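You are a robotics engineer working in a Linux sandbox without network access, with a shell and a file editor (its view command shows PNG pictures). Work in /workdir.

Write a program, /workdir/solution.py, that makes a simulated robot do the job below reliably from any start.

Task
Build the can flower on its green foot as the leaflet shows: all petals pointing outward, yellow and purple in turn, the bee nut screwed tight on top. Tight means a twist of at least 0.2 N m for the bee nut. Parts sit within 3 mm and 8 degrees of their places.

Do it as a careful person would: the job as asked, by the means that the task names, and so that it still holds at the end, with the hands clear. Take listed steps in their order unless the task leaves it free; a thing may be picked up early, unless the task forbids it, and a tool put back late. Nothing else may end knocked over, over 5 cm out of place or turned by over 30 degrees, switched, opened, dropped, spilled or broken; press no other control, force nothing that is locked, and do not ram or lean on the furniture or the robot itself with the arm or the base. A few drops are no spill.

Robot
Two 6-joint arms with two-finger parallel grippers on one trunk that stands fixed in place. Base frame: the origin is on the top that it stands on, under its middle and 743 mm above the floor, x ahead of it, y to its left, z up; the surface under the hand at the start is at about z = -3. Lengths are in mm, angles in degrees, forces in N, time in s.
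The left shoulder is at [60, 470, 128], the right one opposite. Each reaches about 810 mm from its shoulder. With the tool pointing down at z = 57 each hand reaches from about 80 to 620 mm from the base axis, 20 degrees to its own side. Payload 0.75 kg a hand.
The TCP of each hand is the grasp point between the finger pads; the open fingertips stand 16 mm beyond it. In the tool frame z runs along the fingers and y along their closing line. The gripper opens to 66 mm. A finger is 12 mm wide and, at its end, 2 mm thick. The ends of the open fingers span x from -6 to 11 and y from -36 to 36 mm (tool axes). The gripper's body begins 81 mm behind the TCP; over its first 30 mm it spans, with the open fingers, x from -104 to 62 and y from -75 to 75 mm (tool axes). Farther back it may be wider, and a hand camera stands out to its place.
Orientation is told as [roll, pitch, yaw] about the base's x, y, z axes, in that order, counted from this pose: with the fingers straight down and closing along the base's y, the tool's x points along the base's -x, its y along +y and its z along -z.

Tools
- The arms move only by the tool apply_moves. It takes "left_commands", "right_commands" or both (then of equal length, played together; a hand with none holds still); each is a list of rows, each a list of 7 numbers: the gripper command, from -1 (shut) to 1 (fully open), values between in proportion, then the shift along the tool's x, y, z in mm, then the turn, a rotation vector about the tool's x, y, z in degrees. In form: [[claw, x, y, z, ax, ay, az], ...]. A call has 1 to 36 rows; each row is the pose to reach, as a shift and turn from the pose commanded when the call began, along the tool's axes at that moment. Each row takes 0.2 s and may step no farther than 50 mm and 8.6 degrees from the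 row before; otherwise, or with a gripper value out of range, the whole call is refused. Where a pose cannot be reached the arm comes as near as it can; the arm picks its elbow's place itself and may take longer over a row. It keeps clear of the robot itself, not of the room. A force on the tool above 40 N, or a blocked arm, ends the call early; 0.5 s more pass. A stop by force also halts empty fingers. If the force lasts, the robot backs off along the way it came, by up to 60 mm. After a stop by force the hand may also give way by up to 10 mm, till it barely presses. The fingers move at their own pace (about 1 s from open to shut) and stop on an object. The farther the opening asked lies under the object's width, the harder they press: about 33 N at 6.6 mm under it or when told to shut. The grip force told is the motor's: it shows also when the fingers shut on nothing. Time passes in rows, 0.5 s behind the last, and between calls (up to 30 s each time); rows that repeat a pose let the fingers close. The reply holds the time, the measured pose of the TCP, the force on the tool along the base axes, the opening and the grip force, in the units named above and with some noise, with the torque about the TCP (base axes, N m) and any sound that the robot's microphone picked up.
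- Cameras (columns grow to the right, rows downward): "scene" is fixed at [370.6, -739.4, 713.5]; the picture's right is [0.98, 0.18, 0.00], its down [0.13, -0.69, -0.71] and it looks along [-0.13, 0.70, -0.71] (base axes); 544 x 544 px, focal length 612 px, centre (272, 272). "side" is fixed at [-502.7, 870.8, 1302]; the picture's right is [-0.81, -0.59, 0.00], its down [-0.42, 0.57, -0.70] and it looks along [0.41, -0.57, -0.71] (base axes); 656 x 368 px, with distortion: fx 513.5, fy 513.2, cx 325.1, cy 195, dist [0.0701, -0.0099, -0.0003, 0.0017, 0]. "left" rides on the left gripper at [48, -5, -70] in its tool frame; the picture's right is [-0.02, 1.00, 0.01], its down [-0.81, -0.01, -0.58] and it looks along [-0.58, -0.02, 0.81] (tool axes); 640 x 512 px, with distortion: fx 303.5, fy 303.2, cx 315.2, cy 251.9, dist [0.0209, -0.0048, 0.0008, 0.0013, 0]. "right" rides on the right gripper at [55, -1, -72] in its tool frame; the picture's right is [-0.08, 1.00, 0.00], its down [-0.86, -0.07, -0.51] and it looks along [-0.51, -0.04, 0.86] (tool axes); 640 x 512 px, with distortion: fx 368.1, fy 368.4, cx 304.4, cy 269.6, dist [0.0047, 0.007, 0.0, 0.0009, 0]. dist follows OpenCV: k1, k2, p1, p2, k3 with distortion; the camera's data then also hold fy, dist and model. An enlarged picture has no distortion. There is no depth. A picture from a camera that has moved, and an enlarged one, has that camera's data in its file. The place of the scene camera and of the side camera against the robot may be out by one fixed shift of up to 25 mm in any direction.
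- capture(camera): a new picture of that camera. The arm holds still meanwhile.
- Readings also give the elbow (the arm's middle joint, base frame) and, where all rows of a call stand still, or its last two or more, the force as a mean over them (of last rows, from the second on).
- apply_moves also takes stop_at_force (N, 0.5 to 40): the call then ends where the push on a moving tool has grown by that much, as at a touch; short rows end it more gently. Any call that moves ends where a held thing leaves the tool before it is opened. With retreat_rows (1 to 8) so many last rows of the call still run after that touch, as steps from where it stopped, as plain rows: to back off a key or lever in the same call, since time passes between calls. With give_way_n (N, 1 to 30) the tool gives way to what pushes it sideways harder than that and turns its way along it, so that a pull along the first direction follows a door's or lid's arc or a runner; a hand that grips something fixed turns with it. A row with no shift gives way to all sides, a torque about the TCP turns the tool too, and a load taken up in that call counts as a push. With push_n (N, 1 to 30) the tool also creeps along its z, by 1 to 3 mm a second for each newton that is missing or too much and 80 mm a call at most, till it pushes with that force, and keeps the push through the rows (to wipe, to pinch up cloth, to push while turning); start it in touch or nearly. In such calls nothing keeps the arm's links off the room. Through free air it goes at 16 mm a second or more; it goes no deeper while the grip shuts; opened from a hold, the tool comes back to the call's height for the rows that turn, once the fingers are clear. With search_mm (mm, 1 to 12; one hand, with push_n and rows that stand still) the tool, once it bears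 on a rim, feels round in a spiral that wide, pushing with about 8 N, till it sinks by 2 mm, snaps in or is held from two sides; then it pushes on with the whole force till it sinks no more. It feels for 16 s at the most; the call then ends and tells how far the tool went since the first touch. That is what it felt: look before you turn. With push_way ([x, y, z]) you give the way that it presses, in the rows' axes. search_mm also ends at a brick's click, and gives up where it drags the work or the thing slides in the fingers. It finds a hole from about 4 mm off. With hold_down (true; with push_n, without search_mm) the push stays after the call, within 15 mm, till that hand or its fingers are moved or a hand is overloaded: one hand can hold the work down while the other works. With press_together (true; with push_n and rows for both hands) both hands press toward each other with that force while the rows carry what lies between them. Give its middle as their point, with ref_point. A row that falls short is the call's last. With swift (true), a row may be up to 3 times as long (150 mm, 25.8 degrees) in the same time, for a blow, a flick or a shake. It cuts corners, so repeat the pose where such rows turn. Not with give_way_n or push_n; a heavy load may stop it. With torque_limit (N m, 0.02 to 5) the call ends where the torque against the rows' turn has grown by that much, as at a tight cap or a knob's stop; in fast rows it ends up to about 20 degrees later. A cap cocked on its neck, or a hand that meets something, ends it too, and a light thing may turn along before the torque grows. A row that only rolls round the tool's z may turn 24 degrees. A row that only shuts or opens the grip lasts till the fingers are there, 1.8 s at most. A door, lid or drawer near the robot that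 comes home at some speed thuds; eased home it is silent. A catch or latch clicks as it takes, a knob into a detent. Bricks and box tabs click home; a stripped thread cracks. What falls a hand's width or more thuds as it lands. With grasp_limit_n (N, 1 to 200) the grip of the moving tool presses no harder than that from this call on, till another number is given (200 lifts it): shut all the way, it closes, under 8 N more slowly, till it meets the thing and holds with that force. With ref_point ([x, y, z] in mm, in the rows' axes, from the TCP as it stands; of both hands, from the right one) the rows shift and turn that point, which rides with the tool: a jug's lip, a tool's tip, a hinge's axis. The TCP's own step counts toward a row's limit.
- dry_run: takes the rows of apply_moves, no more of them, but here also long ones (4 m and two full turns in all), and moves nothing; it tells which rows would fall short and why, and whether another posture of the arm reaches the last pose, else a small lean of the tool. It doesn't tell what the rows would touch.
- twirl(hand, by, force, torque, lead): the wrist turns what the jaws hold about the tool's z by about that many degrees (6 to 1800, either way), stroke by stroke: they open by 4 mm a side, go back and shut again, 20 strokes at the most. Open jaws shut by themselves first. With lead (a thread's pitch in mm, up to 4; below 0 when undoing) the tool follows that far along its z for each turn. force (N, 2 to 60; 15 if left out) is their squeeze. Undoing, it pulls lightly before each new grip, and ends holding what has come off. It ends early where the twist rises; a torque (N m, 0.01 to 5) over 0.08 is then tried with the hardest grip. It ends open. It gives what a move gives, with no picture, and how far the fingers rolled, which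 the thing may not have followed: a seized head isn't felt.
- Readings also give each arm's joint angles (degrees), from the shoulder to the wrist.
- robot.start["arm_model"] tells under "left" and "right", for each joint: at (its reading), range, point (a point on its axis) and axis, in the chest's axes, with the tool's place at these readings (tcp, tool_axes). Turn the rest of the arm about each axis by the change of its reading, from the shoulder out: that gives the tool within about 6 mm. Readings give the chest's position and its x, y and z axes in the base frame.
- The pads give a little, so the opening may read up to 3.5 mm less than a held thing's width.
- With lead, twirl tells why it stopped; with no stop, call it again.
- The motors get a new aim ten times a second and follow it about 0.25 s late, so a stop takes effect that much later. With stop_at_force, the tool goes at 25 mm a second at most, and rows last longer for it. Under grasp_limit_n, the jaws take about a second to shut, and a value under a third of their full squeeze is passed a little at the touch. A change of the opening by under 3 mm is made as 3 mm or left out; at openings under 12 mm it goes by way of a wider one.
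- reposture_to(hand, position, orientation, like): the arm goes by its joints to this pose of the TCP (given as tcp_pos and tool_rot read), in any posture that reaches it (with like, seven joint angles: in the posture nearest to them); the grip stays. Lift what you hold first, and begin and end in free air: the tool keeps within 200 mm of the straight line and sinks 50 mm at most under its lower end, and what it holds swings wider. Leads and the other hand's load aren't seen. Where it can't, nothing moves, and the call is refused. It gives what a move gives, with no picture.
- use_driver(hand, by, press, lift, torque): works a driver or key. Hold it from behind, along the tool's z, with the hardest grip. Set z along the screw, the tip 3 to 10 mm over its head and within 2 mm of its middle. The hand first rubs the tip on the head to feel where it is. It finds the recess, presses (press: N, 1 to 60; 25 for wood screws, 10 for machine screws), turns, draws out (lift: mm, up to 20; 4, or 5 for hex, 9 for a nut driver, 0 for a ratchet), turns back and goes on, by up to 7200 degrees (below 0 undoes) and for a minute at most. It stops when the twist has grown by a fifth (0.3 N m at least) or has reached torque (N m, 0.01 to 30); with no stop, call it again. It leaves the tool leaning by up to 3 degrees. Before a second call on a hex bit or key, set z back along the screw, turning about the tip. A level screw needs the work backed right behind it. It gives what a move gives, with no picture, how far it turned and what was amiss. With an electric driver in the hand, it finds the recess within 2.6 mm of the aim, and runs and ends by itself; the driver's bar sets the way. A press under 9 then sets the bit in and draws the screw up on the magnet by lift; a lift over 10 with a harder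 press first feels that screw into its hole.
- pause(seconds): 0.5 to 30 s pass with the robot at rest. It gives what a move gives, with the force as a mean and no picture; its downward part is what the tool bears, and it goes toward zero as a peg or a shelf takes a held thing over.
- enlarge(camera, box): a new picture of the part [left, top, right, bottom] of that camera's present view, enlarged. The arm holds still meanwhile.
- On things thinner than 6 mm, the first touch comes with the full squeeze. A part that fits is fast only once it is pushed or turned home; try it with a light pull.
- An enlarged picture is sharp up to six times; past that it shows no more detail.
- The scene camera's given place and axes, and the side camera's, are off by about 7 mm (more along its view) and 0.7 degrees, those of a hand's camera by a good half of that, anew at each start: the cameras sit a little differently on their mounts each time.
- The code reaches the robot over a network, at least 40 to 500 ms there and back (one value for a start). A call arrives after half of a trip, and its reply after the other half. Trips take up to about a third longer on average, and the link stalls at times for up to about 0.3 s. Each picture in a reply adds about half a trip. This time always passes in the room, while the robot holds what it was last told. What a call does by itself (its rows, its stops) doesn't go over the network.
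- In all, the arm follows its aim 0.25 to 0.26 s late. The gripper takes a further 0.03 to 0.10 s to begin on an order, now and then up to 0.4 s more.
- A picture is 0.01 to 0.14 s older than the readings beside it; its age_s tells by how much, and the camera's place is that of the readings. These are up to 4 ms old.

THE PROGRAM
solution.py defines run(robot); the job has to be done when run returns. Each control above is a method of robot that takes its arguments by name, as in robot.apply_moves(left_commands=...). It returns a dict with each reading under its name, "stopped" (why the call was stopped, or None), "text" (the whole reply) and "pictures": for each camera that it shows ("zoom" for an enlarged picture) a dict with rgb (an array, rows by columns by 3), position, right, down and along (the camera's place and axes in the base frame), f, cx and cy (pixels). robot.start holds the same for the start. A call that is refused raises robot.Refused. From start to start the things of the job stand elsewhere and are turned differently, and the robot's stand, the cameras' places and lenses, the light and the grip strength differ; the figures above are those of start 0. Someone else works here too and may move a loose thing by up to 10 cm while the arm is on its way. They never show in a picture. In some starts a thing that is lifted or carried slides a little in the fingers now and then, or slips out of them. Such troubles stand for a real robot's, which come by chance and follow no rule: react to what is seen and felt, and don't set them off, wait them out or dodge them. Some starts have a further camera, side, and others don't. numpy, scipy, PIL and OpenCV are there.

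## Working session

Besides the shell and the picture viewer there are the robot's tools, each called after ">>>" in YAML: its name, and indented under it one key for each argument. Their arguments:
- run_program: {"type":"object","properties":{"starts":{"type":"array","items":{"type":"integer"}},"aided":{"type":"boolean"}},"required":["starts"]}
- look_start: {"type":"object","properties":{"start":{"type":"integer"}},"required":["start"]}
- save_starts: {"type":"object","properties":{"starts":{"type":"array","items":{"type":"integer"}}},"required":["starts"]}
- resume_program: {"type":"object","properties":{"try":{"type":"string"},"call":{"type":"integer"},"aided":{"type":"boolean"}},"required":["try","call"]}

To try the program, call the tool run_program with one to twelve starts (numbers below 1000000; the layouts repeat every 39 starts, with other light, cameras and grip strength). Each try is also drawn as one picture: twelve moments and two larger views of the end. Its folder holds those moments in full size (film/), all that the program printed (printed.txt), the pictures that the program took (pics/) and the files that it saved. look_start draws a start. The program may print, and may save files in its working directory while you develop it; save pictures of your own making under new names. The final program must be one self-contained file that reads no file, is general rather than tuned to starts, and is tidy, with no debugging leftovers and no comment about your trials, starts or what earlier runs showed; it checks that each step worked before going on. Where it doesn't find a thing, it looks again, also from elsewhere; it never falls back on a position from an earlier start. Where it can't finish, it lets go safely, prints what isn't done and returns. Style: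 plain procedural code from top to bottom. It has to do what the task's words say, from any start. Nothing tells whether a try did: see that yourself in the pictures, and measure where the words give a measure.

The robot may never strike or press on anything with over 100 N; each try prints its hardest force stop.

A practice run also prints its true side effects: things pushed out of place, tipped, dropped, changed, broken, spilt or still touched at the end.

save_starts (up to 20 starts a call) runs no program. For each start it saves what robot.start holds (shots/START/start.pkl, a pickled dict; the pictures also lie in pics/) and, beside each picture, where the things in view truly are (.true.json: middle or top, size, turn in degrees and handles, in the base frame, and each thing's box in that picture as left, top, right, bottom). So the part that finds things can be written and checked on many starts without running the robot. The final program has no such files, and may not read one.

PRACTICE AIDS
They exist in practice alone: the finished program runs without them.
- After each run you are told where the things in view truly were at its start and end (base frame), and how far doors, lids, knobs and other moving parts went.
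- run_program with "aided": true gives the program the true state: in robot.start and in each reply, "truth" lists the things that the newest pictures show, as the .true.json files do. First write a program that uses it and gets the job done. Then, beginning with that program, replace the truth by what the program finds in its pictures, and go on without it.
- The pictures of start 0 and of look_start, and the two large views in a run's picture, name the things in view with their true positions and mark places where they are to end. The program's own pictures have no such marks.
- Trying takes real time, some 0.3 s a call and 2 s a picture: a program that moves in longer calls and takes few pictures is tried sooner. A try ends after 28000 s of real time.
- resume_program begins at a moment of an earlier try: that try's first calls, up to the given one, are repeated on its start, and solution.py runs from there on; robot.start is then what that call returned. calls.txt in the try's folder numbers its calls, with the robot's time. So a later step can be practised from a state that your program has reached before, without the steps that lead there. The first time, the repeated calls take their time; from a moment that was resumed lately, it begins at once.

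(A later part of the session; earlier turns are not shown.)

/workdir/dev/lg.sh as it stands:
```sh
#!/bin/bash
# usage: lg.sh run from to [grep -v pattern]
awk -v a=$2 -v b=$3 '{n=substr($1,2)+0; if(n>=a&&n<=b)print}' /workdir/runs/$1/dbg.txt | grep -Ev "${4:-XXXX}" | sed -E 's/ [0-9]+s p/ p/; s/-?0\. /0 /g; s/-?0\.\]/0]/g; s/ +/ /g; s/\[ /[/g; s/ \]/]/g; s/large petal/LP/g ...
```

```bash
cd /workdir && ls && wc -l src/* && cat dev/e12.py && cat dev/e9.py
```

```text
__pycache__
dev
main.py
old
pics
runs
shots
solution.py
src
start0
view
   99 src/00_head.py
  262 src/10_arm.py
  150 src/20_shapes.py
  124 src/30_space.py
  158 src/40_pictures.py
  227 src/50_fitting.py
   63 src/55_map.py
  256 src/60_survey.py
  142 src/65_looking.py
  244 src/70_planning.py
  189 src/80_handling.py
  108 src/90_job.py
 2022 total
def run(robot):
    try:
        restore(robot,'029_start22/state_65.pkl'); hand='left'; bee=ARMS[hand]['load']; disc=anchor()
        def st(tag): dbg(tag,(tool_pose(hand)@inv(bee['grasp']))[:3,3].round(1),'q',read_joints(hand)[5].round(1),'roll',(inverse(hand,ARMS[hand]['command'])-read_joints(hand)).round(1)[5],LINK['last'][hand+'_ft_torque'][2],LINK['last'][hand+'_ft_force'][2],finger_gap(hand))
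        for press in (0,6,12):
            set_gap(hand,34); look_in_hand(hand); nut=aligned(tool_pose(hand)@inv(bee['grasp']),UP)
            g=shift(z=GRIPS['bee'][1])@grasp_of(wrap(bearing(bee['grasp'][:3,1])-90),0,4.6); bee['grasp']=g; p=inv(g)[:3,3]
            glide(hand,nut@g,step=1); settle(hand,nut@g,p,.7); set_gap(hand,0); look_in_hand(hand); look_at(hand,disc); st('shut')
            if press: dip(hand,shift(z=-press)@tool_pose(hand),p,free=False); st('pressed')
            z=moved(tool_pose(hand),p)[2]-press-nut[2,3]
            for a in ((40,80,120,150,180,200,220) if not press else (4,8,14,22)):
                glide(hand,shift(z=z)@nut@turn('z',-a)@g,free=False); st(a)
                if abs(LINK['last'][hand+'_ft_torque'][2])>.13 and not press: break
            look_in_hand(hand); look_at(hand,disc)
        dbg(LINK['last']['left_gripper_force'])
    finally: save_log(); print(kinds_due(),COUNT,round(time.time()-T0),round(time.process_time()))
def stroke_for(hand, grasp, tree):
    yaws, free = np.arange(0, -720, -10), True
    for rise in (14, -9):
        tools = np.array([shift(*rod_top() + UP * rise) @ turn("z", yaw) @ grasp for yaw in yaws])
        joints = joints_for(hand, tools)
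        free &= (joint_room(joints) > 3) & (ease(hand, tools, grip_width("bee") + PLAY, tree) > 0.6)
    free[1:] &= np.abs(np.diff(joints, axis=0)).max(1) < 30
    return max((run[1:] for run in np.split(yaws, np.flatnonzero(~free))), key=len)
def run(robot):
    try:
        restore(robot,'017_start22/state_926.pkl')
        for h in HANDS: ARMS[h].update(friction=np.zeros(12),shake=0); forget_command(h)
        for p in WORLD['parts']: p.setdefault('set aside',0)
        for i,p in enumerate(sorted((p for p in parts_that_are('built') if p['kind'] in STACK),key=lambda p:p['pose'][2,3])): p['level']=i
        bee=parts_that_are('loose',kind='bee')[0]
        move=plan(bee,goals_for(bee)); dbg(desc(move)); hand=move['hand']
        pick(hand,bee,move['grasp'])
        yaws=stroke_for(hand,bee['grasp'],obstacles()); dbg(yaws[[0,-1]])
        look_at_flower(hand, shift(*rod_top())@turn('z',yaws[0])@bee['grasp'], anchor())
        mouth,point=hover(hand,bee,shift(*rod_top())@turn('z',yaws[0]),np.zeros(3))
        checkpoint()
        def st(tag): dbg(tag,miss_of(hand,mouth,point).round(1),'roll',(inverse(hand,ARMS[hand]['command'])-read_joints(hand)).round(1)[5],LINK['last'][hand+'_ft_torque'][2],finger_gap(hand))
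        def see():
            ok=look_in_hand(hand); dbg('nut',((tool_pose(hand)@inv(bee['grasp']))[:3,3]-rod_top()).round(1)); return ok
        def sweep(yaws,z,lead,**k):
            path=joints_for(hand,[shift(*rod_top()[:2],z+lead*(yaw-yaws[0])/360)@turn('z',yaw)@g for yaw in yaws]); q=read_joints(hand)
            follow(hand,q+(path-q)*(np.abs(path-q).max(0)>LEAST_STEP),swift=True,**k)
        for d in (1.5,3,4.5): dip(hand,shift(z=-d)@mouth,point,free=False); see()
        g=bee['grasp']
        for n in range(12):
            try: sweep(yaws,moved(tool_pose(hand),point)[2]-1.5,1,free=False,torque_limit=0.25)
            except Setback as e: st('stop'); see(); break
            st('turned')
            if n==0: dip(hand,shift(z=3)@tool_pose(hand),point,free=False); st('pulled')
            set_gap(hand,grip_width('bee')+PLAY)
            if not see(): break
            g=shift(z=GRIPS['bee'][1])@grasp_of(wrap(bearing(g[:3,1])-90),0,1.5); z=(tool_pose(hand)@inv(bee['grasp']))[2,3]; point=inv(g)[:3,3]; mouth=shift(*rod_top())@g; bee['grasp']=g
            sweep(yaws[::2][::-1],z,0); st('back')
            set_gap(hand,0); checkpoint()
    finally: save_log(); print(kinds_due(),COUNT,round(time.time()-T0),round(time.process_time()))
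```

>>> resume_program:
  try: "029_start22"
  call: 991

```text
start 22: the program ran to its end; ended at 1277 s after 40 calls; force stops 0; side effects: cf heart is still touched; cf nut is still touched; picture: runs/030_start22/film.png
truly, at the start (base frame, mm): flower foot middle [348.0, 81.0, 72.0], turned 180.0 degrees; long stem bead middle [177.0, 193.0, 9.0], turned 70.0 degrees; pair of leaves middle [431.0, 27.0, 4.0], turned -102.0 degrees; long stem bead middle [222.0, 236.0, 9.0], turned -11.0 degrees; large slotted disc middle [403.0, 206.0, 9.0], turned -129.0 degrees; spacer bead middle [320.0, 349.0, 5.0], turned -154.0 degrees; small slotted disc middle [350.0, -85.0, 9.0], turned -140.0 degrees; domed bead middle [454.0, -87.0, 4.0], turned -46.0 degrees; large petal middle [249.0, 11.0, 0.0], turned 81.0 degrees; large petal middle [340.0, -288.0, 12.0], turned -52.0 degrees; large petal middle [141.0, 26.0, 0.0], turned 90.0 degrees; large petal middle [139.0, -241.0, 0.0], turned -149.0 degrees; large petal middle [228.0, -287.0, 8.0], turned -164.0 degrees; large petal middle [133.0, -118.0, 0.0], turned -153.0 degrees; small petal middle [80.0, 167.0, 9.0], turned -32.0 degrees; small petal middle [529.0, 355.0, 9.0], turned -8.0 degrees
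truly, at the end (base frame, mm): flower foot middle [351.0, 81.0, 72.0], turned 83.0 degrees; pair of leaves middle [351.0, 81.0, 42.0], turned 83.0 degrees; long stem bead middle [351.0, 81.0, 26.0], turned -134.0 degrees; large slotted disc middle [351.0, 80.0, 80.0], turned 27.0 degrees; small slotted disc middle [351.0, 81.0, 115.0], turned 128.0 degrees; domed bead middle [351.0, 81.0, 131.0], turned -127.0 degrees; large petal middle [393.0, 58.0, 90.0], turned -55.0 degrees; large petal middle [354.0, 140.0, 83.0], turned 87.0 degrees; large petal middle [301.0, 113.0, 83.0], turned 147.0 degrees; large petal middle [404.0, 108.0, 83.0], turned 27.0 degrees; large petal middle [348.0, 20.0, 83.0], turned -93.0 degrees; large petal middle [298.0, 53.0, 83.0], turned -153.0 degrees; small petal middle [379.0, 44.0, 116.0], turned -52.0 degrees; small petal middle [334.0, 38.0, 116.0], turned -112.0 degrees; small petal middle [306.0, 74.0, 116.0], turned -172.0 degrees; small petal middle [323.0, 117.0, 116.0], turned 128.0 degrees
['bee'] {'calls': 40, 'pics': 15} 821 3
```

```bash
cd /workdir && dev/lg.sh 030_start22 0 999 | cut -c1-200; cat src/00_head.py src/10_arm.py
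```

```text
[2 p0] in_hand T [0.83/1.00] gap 34.2 [-0.4 -0.5 1.9] [0.7 -0.4 0]
[4 p0] settle 0.7 1 [-1.1 -1.4 -1.] [-0.3 -0.1 -1.4]
[6 p1] in_hand T [0.71/0.61, 0.77/0.62] gap 24.1 [-0.3 -0.3 -1.9] [-0.2 -0.2 0]
[7 p2] look_at small disc False [0.78/0.15] [0 0 0] [0 0 0]
[7 p2] shut [345.6 81.5 140.7] q 164.2 roll -0.1 0.0 -0.3 24.1
[8 p2] push [-1.4 -0.4 -0.1] [-9.6, 12.9, -3.0]
[8 p2] 40 [344.9 81.2 140.6] q 124.0 roll -0.6 0.08 -3.0 24.1
[9 p2] push [-0.7 0.8 -0.2] [-9.7, 13.8, -0.2]
[9 p2] 80 [345.7 82.2 140.5] q 84.0 roll -0.6 0.12 -0.2 24.1
[10 p2] push [1.4 0.9 -0.3] [-8.5, 12.9, -0.8]
[10 p2] 120 [347.7 82.1 140.4] q 44.2 roll -0.7 0.08 -0.8 23.8
[11 p2] push [0.4 1.4 -0.3] [10.7, -13.3, 2.7]
[11 p2] 150 [346.5 82.5 140.4] q 14.5 roll -0.8 0.13 2.7 23.8
[12 p2] push [1. 0.7 -0.2] [-3.5, 5.8, -1.0]
[12 p2] 180 [346.9 81.8 140.5] q -14.6 roll -1.5 0.17 -1.0 23.8
[13 p3] in_hand T [0.81/0.59] gap 23.8 [0.3 0 0.4] [-0.1 -1.6 0]
[14 p4] look_at small disc False [0.62/0.21, 0.67/0.19] [0 0 0] [0 0 0]
[16 p5] in_hand T [0.76/1.00] gap 33.9 [0 0.6 0.2] [-1.2 0.2 0]
[17 p5] settle 0.7 0 [0.3 -0.5 -0.1] 
[19 p6] in_hand T [0.81/0.58] gap 23.8 [0.6 -0.3 -0.1] [-0.1 -1.6 0]
[20 p7] look_at small disc False [0.64/0.19, 0.67/0.19] [0 0 0] [0 0 0]
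[20 p7] shut [346.8 82.2 139.9] q -14.7 roll -0.0 0.0 -0.6 23.8
[21 p7] dip push 6.0 [0.1 0.1 5.8]
[21 p7] pressed [346.9 82.3 139.8] q -14.8 roll 0.1 -0.02 4.5 23.8
[22 p7] push [0.4 -0.7 5.7] [8.7, -12.0, 8.9]
[22 p7] 4 [347. 81.9 139.4] q -17.8 roll -1.1 0.13 8.9 23.8
[23 p7] push [0.3 -0.6 5.3] [0.1, 1.1, 8.8]
[23 p7] 8 [346.9 82. 139.] q -22.2 roll -0.7 0.12 8.8 23.8
[24 p7] push [0.5 -0.5 4.5] [-2.2, 1.6, 7.4]
[24 p7] 14 [347.2 82.2 138.3] q -27.7 roll -1.2 0.21 7.4 24.1
[25 p7] push [0.5 -0.9 4.] [-0.4, -1.2, 8.1]
[25 p7] 22 [347.2 81.9 137.8] q -35.5 roll -1.4 0.16 8.1 24.1
[26 p8] in_hand T [0.82/0.66] gap 24.1 [0.3 0 -2.3] [0 0.2 0]
[27 p9] look_at small disc False [0.58/0.19, 0.60/0.19] [0 0 0] [0 0 0]
[29 p10] in_hand T [0.73/1.00, 0.81/1.00] gap 34.2 [-0.2 0.2 0.3] [-0.2 0.2 0]
[30 p10] settle 0.7 0 [-0.5 0.1 -0.6] 
[32 p11] in_hand T [0.78/0.64] gap 24.1 [-0.1 -0.2 -1.2] [-0.4 -1.9 0]
[33 p12] look_at small disc False [0.66/0.18, 0.64/0.19] [0 0 0] [0 0 0]
[33 p12] shut [347. 82.4 140.5] q -35.6 roll -0.0 -0.03 -0.3 24.1
[34 p12] dip push 12.0 [0.1 -0.2 10.2]
[34 p12] pressed [347.1 82.2 138.8] q -35.6 roll -0.0 0.02 11.5 24.1
[35 p12] push [0.1 0 10.8] [6.9, -9.5, 11.2]
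[35 p12] 4 [347.1 81.9 137.6] q -39.0 roll -0.9 0.12 11.2 24.1
[36 p12] push [0.5 -0.3 8.7] [-0.3, -1.6, 14.8]
[36 p12] 8 [347.4 81.7 135.5] q -43.9 roll 0.0 -0.08 14.8 24.1
[37 p12] push [0.1 -0.5 6.7] [-3.6, 5.7, 9.6]
[37 p12] 14 [347.1 81.5 133.5] q -49.0 roll -0.9 0.12 9.6 24.1
[38 p12] push [0.2 -0.5 6.7] [0.5, -1.2, 13.2]
[38 p12] 22 [347.2 81.5 133.4] q -56.6 roll -1.3 0.2 13.2 24.1
[39 p13] in_hand T [0.78/0.80] gap 24.1 [0.9 0 -6.4] [0.5 0.9 0]
[40 p14] look_at small disc T [0.64/0.20, None] [2.2 0.8 0] [-0.1 0.2 0.2]
[40 p14] 19.8
"""Builds the can flower with two arms and their hand cameras.

Lengths are in mm and angles in degrees. Poses are 4 x 4 matrices, in the base frame unless told otherwise.
"""
import itertools

import cv2
import numpy as np
from numpy.linalg import inv, norm
from scipy.optimize import least_squares
from scipy.spatial import ConvexHull, cKDTree
from scipy.spatial.transform import Rotation

HANDS = ("left", "right")
UP = np.array([0.0, 0.0, 1.0])

LINK = {}    # the robot and its latest readings
ARMS = {}    # for each hand: its command, friction and calibration
WORLD = {}   # what has been seen on the table
SHAPES = {}  # the models of the parts, at their present size


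class Setback(Exception):
    """A step did not work; it may be tried again."""


# ---------------------------------------------------------------- geometry

def rot(vector):
    return Rotation.from_rotvec(np.radians(vector)).as_matrix()


def rot_vector(matrix):
    return np.degrees(Rotation.from_matrix(matrix).as_rotvec())


def frame(matrix=None, place=(0, 0, 0)):
    pose = np.eye(4)
    if matrix is not None:
        pose[:3, :3] = matrix
    pose[:3, 3] = place
    return pose


def shift(x=0.0, y=0.0, z=0.0):
    return frame(None, (x, y, z))


def turn(axis, angle):
    """A turn about "x", "y" or "z"."""
    i, j = {"x": (1, 2), "y": (2, 0), "z": (0, 1)}[axis]
    pose = np.eye(4)
    pose[i, i] = pose[j, j] = np.cos(np.radians(angle))
    pose[j, i] = np.sin(np.radians(angle))
    pose[i, j] = -pose[j, i]
    return pose


def nudge(six):
    return frame(rot(six[3:6]), six[:3])


def six_of(pose):
    return np.r_[pose[:3, 3], rot_vector(pose[:3, :3])]


def moved(pose, points):
    return np.asarray(points) @ pose[:3, :3].T + pose[:3, 3]


def unit(vector):
    return vector / (norm(vector, axis=-1, keepdims=True) + 1e-12)


def wrap(angle, period=360.0):
    return (angle + period / 2) % period - period / 2


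def bearing(vector):
    return np.degrees(np.arctan2(vector[1], vector[0]))


def angle_between(a, b):
    return np.degrees(np.arctan2(norm(np.cross(a, b)), np.dot(a, b)))


def aligned(pose, axis):
    """The pose turned the shortest way about its origin till its z runs along the axis."""
    swing = unit(np.cross(pose[:3, 2], axis)) * angle_between(pose[:3, 2], axis)
    return frame(rot(swing) @ pose[:3, :3], pose[:3, 3])


def straight(start, end, step=12.0, swing=6.0):
    """Poses along the straight way from start (left out) to end."""
    way, twist = end[:3, 3] - start[:3, 3], rot_vector(start[:3, :3].T @ end[:3, :3])
    count = max(1, int(np.ceil(max(norm(way) / step, norm(twist) / swing))))
    return [frame(start[:3, :3] @ rot(twist * t), start[:3, 3] + way * t) for t in np.arange(1, count + 1) / count]


# ---------------------------------------------------------------- the arms

JOINTS = [0, 1, 3, 4, 5, 6]
UPPER_ARM, FOREARM, HAND_LENGTH = np.array([59.55, 0.0, 300.0]), 300.0, 199.75
LOWEST = np.array([-165.0, -95.0, 26.0, -165.0, 14.0, -170.0])
HIGHEST = np.array([165.0, 66.0, 170.0, 165.0, 121.0, 170.0])
FULL_GAP = 66.0

# The joints stick and slip. For each: its shortest step, and the scatter of its stops.
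LEAST_STEP = np.array([0.20, 0.25, 0.40, 0.30, 0.30, 0.30])
SCATTER = np.array([0.07, 0.10, 0.16, 0.11, 0.12, 0.13])
# By how much the joints' sag and friction differ from posture to posture.
WANDER = np.array([0.05, 0.15, 0.15, 0.10, 0.10, 0.10, 0.03, 0.10, 0.08, 0.05, 0.05, 0.05])
SHOULDER = np.eye(6)[1]


def set_up_arms(robot):
    LINK.update(robot=robot, last=robot.start)
    for hand in HANDS:
        model = robot.start["arm_model"][hand]
        side = np.sign(model["axis"][0][2])
        ARMS[hand] = dict(
            shoulder=np.add(model["point"][1], np.round(robot.start["chest position"])),
            signs=np.array([side, 1, 1, side, 1, side]), offsets=np.zeros(6), gap=FULL_GAP, load=None,
            friction=np.zeros(12), shake=0.0, casts=[], finger_score=0.0)
        forget_command(hand)
        mount = inv(read_pose(hand)) @ camera_frame(robot.start["pictures"][hand])
        ARMS[hand].update(told_mount=mount, sighted_mount=mount, mount=mount, lens=lens_of(robot.start["pictures"][hand]))


def forget_command(hand):
    """Takes the commanded pose, which the robot does not tell, to lie somewhere near the one that is read."""
    ARMS[hand].update(command=read_pose(hand), doubt=np.diag(np.r_[5, 5, 7, 0.6, 0.6, 0.4, WANDER] ** 2))


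def read_pose(hand):
    turned = Rotation.from_euler("xyz", LINK["last"][hand + "_tool_rot"], degrees=True).as_matrix()
    return frame(turned, LINK["last"][hand + "_tcp_pos"]) @ turn("y", 180)


def camera_frame(picture):
    axes = np.array([picture["right"], picture["down"], picture["along"]]).T
    return frame(Rotation.from_matrix(axes).as_matrix(), picture["position"])


def lens_of(picture):
    return dict(focal=picture["f"], centre=np.array([picture["cx"], picture["cy"]]) - 0.5,
                size=np.array(np.shape(picture["rgb"])[1::-1]))


def other(hand):
    return HANDS[1 - HANDS.index(hand)]


def forward(hand, joints):
    q = joints * ARMS[hand]["signs"]
    elbow = shift(*ARMS[hand]["shoulder"]) @ turn("z", q[0]) @ turn("y", q[1]) @ shift(*UPPER_ARM)
    wrist = elbow @ turn("y", q[2]) @ shift(z=FOREARM) @ turn("z", q[3]) @ turn("y", q[4])
    return wrist @ turn("z", q[5]) @ shift(z=HAND_LENGTH)


def inverse(hand, poses):
    """The joint angles, elbow up, for one pose or for a stack of them."""
    poses = np.asarray(poses)
    x, y, z = np.moveaxis(poses[..., :3, 3] - HAND_LENGTH * poses[..., :3, 2] - ARMS[hand]["shoulder"], -1, 0)
    upper, crook = norm(UPPER_ARM), np.arctan2(UPPER_ARM[0], UPPER_ARM[2])
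    bend = np.arccos(np.clip((x * x + y * y + z * z - upper ** 2 - FOREARM ** 2) / (2 * upper * FOREARM), -1, 1))
    waist = np.arctan2(y, x)
    lean = np.arctan2(np.hypot(x, y), z) - np.arctan2(FOREARM * np.sin(bend), upper + FOREARM * np.cos(bend))
    forearm = Rotation.from_euler("ZY", np.stack([waist, lean + bend], -1)).as_matrix()
    rest = np.swapaxes(forearm, -1, -2) @ poses[..., :3, :3]
    joints = [waist, lean - crook, bend + crook, np.arctan2(rest[..., 1, 2], rest[..., 0, 2]),
              np.arccos(np.clip(rest[..., 2, 2], -1, 1)), np.arctan2(rest[..., 2, 1], -rest[..., 2, 0])]
    return np.degrees(np.stack(joints, -1)) * ARMS[hand]["signs"]


def joints_for(hand, poses):
    """The joint readings at which the tool truly has these poses."""
    return wrap(inverse(hand, poses) - ARMS[hand]["offsets"])


def pose_at(hand, joints):
    return forward(hand, joints + ARMS[hand]["offsets"])


def joint_room(joints):
    return np.minimum(joints - LOWEST, HIGHEST - joints).min(-1)


def jacobian(hand, joints):
    back = inv(forward(hand, joints))
    return np.stack([six_of(back @ forward(hand, joints + step)) * 100 for step in np.eye(6) / 100], 1)


def read_joints(hand):
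    """The joint readings, made finer by the reading of the tool's pose."""
    joints = np.array(LINK["last"][hand + "_joint angles"])[JOINTS]
    slope = jacobian(hand, joints)
    rest = six_of(inv(forward(hand, joints)) @ read_pose(hand))
    return joints + np.linalg.solve(slope.T @ slope + np.eye(6), slope.T @ rest)


def tool_pose(hand):
    return pose_at(hand, read_joints(hand))


def finger_gap(hand):
    return LINK["last"][hand + "_finger_gap"]


def coming_gap(hand):
    """The opening that the fingers have, or take with the next move."""
    return finger_gap(hand) if ARMS[hand]["load"] else ARMS[hand]["gap"]


def call(name, **arguments):
    try:
        reply = getattr(LINK["robot"], name)(**arguments)
    except LINK["robot"].Refused as refusal:
        raise Setback(f"{name} was refused: {refusal}") from None
    if "left_tcp_pos" in reply:
        LINK["last"] = reply
    return reply


def send(hand, poses, last_gap=None, **options):
    """Plays commanded poses as rows, and keeps track of where the command stands."""
    arm = ARMS[hand]
    gaps = [arm["gap"]] * (len(poses) - 1) + [arm["gap"] if last_gap is None else last_gap]
    for first in range(0, len(poses), 36):
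        batch, back = list(zip(poses, gaps))[first:first + 36], inv(arm["command"])
        rows = [np.r_[2 * gap / FULL_GAP - 1, six_of(back @ pose)].tolist() for pose, gap in batch]
        reply = call("apply_moves", **{hand + "_commands": rows}, **options)
        arm["command"], arm["gap"] = batch[-1]
        if reply["stopped"] or "out of reach" in reply["text"]:
            forget_command(hand)
            raise Setback(reply["stopped"] or "the arm fell short")


def order_for(hand, joints, way):
    """What to command for the joints to stop at these readings, each sliding the given way or left slack."""
    lean, crook, twist, bend = np.radians(joints[1:5])
    load = 0.15 * np.cos(lean) + 0.75 * np.sin(lean) + np.sin(lean + crook) * (0.45 + 0.15 * np.cos(bend)) \
        + 0.15 * np.cos(lean + crook) * np.sin(bend) * np.cos(twist)
    sag, drag = ARMS[hand]["friction"].reshape(2, 6) + [[0, 1.17 * load, 0.45, 0, 0, 0],
                                                        [0.1, 0.2 + 0.67 * abs(load), 0.4, 0.18, 0.2, 0.16]]
    return joints - sag + drag * way


def follow(hand, path, rest=1, free=True, **options):
    """Leads the joints along a path. The move is free if it is to touch nothing at its end."""
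    arm, start = ARMS[hand], read_joints(hand)
    kept = np.r_[np.ones(6), np.full(12, np.exp(-norm(path[-1] - start) / 150 - 0.01))]
    arm["friction"] = arm["friction"] * kept[6:]
    arm["doubt"] = arm["doubt"] * np.outer(kept, kept) + np.diag(np.r_[np.zeros(6), WANDER] ** 2 * (1 - kept ** 2))
    reach, swing = (140.0, 24.0) if options.get("swift") else (48.0, 8.3)
    stretch, poses, shake = np.zeros(6), [arm["command"]], arm["shake"]
    for joints, step in zip(path, np.diff([start, *path], axis=0)):
        stretch = np.where(step * stretch < 0, 0, stretch) + step
        pose = forward(hand, order_for(hand, joints, np.clip(stretch / 0.1, -1, 1)))
        shake = 0.6 * shake + 0.025 * norm((pose - poses[-1])[:3, 3])
        poses += straight(poses[-1], pose, reach, swing)
    arm["shake"] = shake
    send(hand, poses[1:] + poses[-1:] * rest, **options)
    if free and rest:
        slide = read_joints(hand) - path[-1] + stretch
        learn_friction(hand, np.where(np.abs(stretch) >= LEAST_STEP, np.sign(stretch), np.sign(slide) * (np.abs(slide) > 0.2)))


def learn_friction(hand, way):
    """Learns from where the sliding joints stopped how the command truly stands, and how they sag and drag."""
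    arm, joints = ARMS[hand], read_joints(hand)
    orders = inverse(hand, [nudge(step) @ arm["command"] for step in np.eye(7, 6) / 100])
    slopes = np.c_[100 * wrap(orders[:6] - orders[6]).T, np.eye(6), -np.diag(way)] * np.abs(way)[:, None]
    miss = wrap(order_for(hand, joints, way) - orders[6]) * np.abs(way)
    shaking = np.diag(np.r_[np.full(3, 0.7 + arm["shake"]), np.zeros(15)] ** 2)
    expected = slopes @ (arm["doubt"] + shaking) @ slopes.T + np.diag(SCATTER ** 2)
    gain = arm["doubt"] @ slopes.T @ inv(expected)
    change = gain @ miss / max(1.0, np.sqrt(miss @ inv(expected) @ miss) / 6)
    arm.update(command=nudge(change[:6]) @ arm["command"], friction=arm["friction"] + change[6:],
               doubt=arm["doubt"] - gain @ expected @ gain.T)


def glide(hand, goal, step=12.0, rest=1, free=True):
    """Moves the tool in a straight line."""
    path = joints_for(hand, straight(tool_pose(hand), goal, step))
    if joint_room(path).min() < -3 or np.abs(np.diff([read_joints(hand), *path], axis=0)).max() > 45:
        raise Setback("the way is out of reach")
    follow(hand, path, rest, free)


def step_joints(hand, change, free=True):
    """Moves some joints and leaves the others stuck. Too short a step takes a run-up."""
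    start = read_joints(hand)
    run_up = start - 1.3 * LEAST_STEP * np.sign(change) * (np.abs(change) < LEAST_STEP)
    count = int(np.clip(np.abs(start + change - run_up).max() / 0.45, 1, 5))
    path = [run_up] * (2 if np.any(run_up != start) else 0)
    follow(hand, path + list(np.linspace(run_up, start + change, count + 1)[1:]), free=free)


def sinking_way(hand, joints, point):
    """How a point that rides with the tool moves for one degree of the shoulder."""
    return moved(pose_at(hand, joints + SHOULDER / 2), point) - moved(pose_at(hand, joints - SHOULDER / 2), point)


def poised(hand, goal, point, rise):
    """The tool pose from which the shoulder alone lowers a point by so much to where the goal puts it."""
    joints = joints_for(hand, goal)
    return pose_at(hand, joints + SHOULDER * rise / sinking_way(hand, joints, point)[2])


def miss_of(hand, goal, point):
    """How far a point that rides with the tool lies from where the goal puts it."""
    return moved(tool_pose(hand), point) - moved(goal, point)


def aiming_errors(hand, joints, goal, point, across):
    """The errors across the shoulder's way, in height and in turn, as shares of what will do."""
    pose, way = pose_at(hand, joints), sinking_way(hand, joints, point)
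    miss = moved(pose, point) - moved(goal, point)
    return np.r_[(miss - way * miss[2] / way[2])[:2] / across, miss[2] / 2.2, six_of(inv(goal) @ pose)[3:] / 2.0]


def settle(hand, goal, point, across, tries=10):
    """Brings a point that rides with the tool to where the goal puts it, by as few joints as will do."""
    subsets = [np.array(subset) for subset in itertools.product((0, 1), repeat=6) if any(subset)]
    for attempt in range(tries):
        joints = read_joints(hand)
        errors = aiming_errors(hand, joints, goal, point, across)
        if max(norm(errors[:2]), abs(errors[2]), norm(errors[3:])) < 1 + 0.2 * max(attempt - 4, 0):
            return
        slopes = np.stack([aiming_errors(hand, joints + step, goal, point, across) - errors for step in np.eye(6) / 10], 1) * 10
        changes = [-np.linalg.solve(slopes.T @ slopes * np.outer(subset, subset) + 0.01 * np.eye(6), errors @ slopes * subset)
                   for subset in subsets]
        costs = [norm(errors + slopes @ change) ** 2 + norm(slopes * SCATTER * subset) ** 2
                 + 0.25 * np.sum(subset * (np.abs(change) < LEAST_STEP)) for subset, change in zip(subsets, changes)]
        step_joints(hand, changes[np.argmin(costs)] * subsets[np.argmin(costs)])
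    raise Setback("the arm does not settle")


def dip(hand, goal, point, free=True):
    """Lowers a point that rides with the tool to the goal's height by the shoulder. Tells how far it stays short."""
    rate = sinking_way(hand, read_joints(hand), point)[2]
    step_joints(hand, SHOULDER * -miss_of(hand, goal, point)[2] / rate, free)
    return miss_of(hand, goal, point)[2]


def set_gap(hand, gap):
    """Moves the fingers, with all joints left slack in the middles of their dead bands."""
    arm = ARMS[hand]
    slack = straight(arm["command"], forward(hand, order_for(hand, read_joints(hand), 0)), 48.0, 8.3)
    send(hand, slack + slack[-1:], last_gap=gap)


def swing_path(hand, start, end):
    """A straight way in joint space, in steps of one row."""
    poses = [forward(hand, start + (end - start) * t) for t in np.linspace(0, 1, 7)]
    steps = np.array([six_of(inv(a) @ b) for a, b in zip(poses, poses[1:])])
    count = int(6 * max(norm(steps[:, :3], axis=1).max() / 45, norm(steps[:, 3:], axis=1).max() / 16)) + 1
    return [start + (end - start) * t for t in np.arange(1, count + 1) / count]
```

View /workdir/runs/030_start22/film.png

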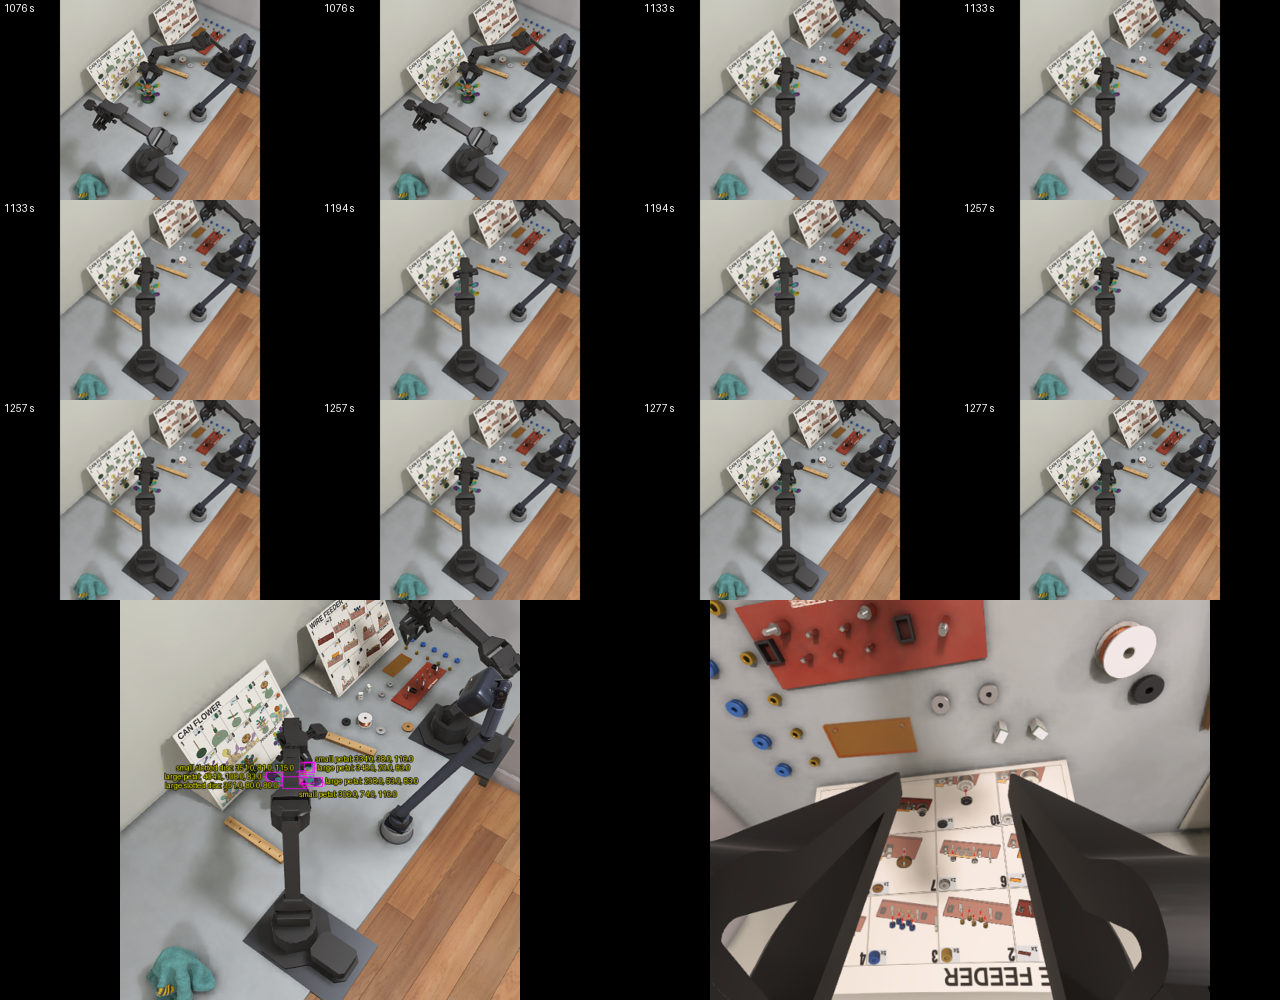

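```bash
cd /workdir && grep -n "grasp_limit" src/* ; ls runs/030_start22/pics | head -40; cat dev/mont.py; python3 - <<'E'
import cv2,glob,numpy as np
fs=sorted(glob.glob('runs/030_start22/pics/*zoom*.png'))
print(len(fs))
ims=[cv2.resize(cv2.imread(f),(320,320)) for f in fs]
for i,m in enumerate(ims): cv2.putText(m,str(i),(5,25),0,0.9,(0,0,255),2)
while len(ims)%5: ims.append(ims[0]*0)
cv2.imwrite('view/a.png',np.vstack([np.hstack(ims[i:i+5]) for i in range(0,len(ims),5)]))
E
```

```text
1057_zoom.json
1057_zoom.png
1061_zoom.json
1061_zoom.png
1062_zoom.json
1062_zoom.png
1068_zoom.json
1068_zoom.png
1069_zoom.json
1069_zoom.png
1071_zoom.json
1071_zoom.png
1075_zoom.json
1075_zoom.png
1076_zoom.json
1076_zoom.png
1082_zoom.json
1082_zoom.png
1083_zoom.json
1083_zoom.png
1085_zoom.json
1085_zoom.png
1088_zoom.json
1088_zoom.png
1089_zoom.json
1089_zoom.png
1095_zoom.json
1095_zoom.png
1096_zoom.json
1096_zoom.png
import cv2, numpy as np, sys
def mont(ims, cols, out=None, labels=None, size=None):
    ims=[cv2.imread(i) if isinstance(i,str) else i.copy() for i in ims]
    if size: ims=[cv2.resize(i,(size,int(i.shape[0]*size/i.shape[1])),interpolation=cv2.INTER_AREA if size<i.shape[1] else cv2.INTER_CUBIC) for i in ims]
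    h=max(i.shape[0] for i in ims); w=max(i.shape[1] for i in ims)
    rows=(len(ims)+cols-1)//cols
    M=np.zeros((rows*h,cols*w,3),np.uint8)
    for k,i in enumerate(ims):
        if i.ndim==2: i=cv2.cvtColor(i,cv2.COLOR_GRAY2BGR)
        if labels:
            cv2.putText(i,str(labels[k]),(4,16),0,0.5,(0,0,0),3); cv2.putText(i,str(labels[k]),(4,16),0,0.5,(0,255,255),1)
        M[k//cols*h:k//cols*h+i.shape[0],k%cols*w:k%cols*w+i.shape[1]]=i
    if out: cv2.imwrite(out,M)
    return M
if __name__=='__main__':
    out=sys.argv[1]; cols=int(sys.argv[2]); size=int(sys.argv[3]); f=sys.argv[4:]
    mont(f,cols,out,[x.split('/')[-1] for x in f],size or None)
15
```

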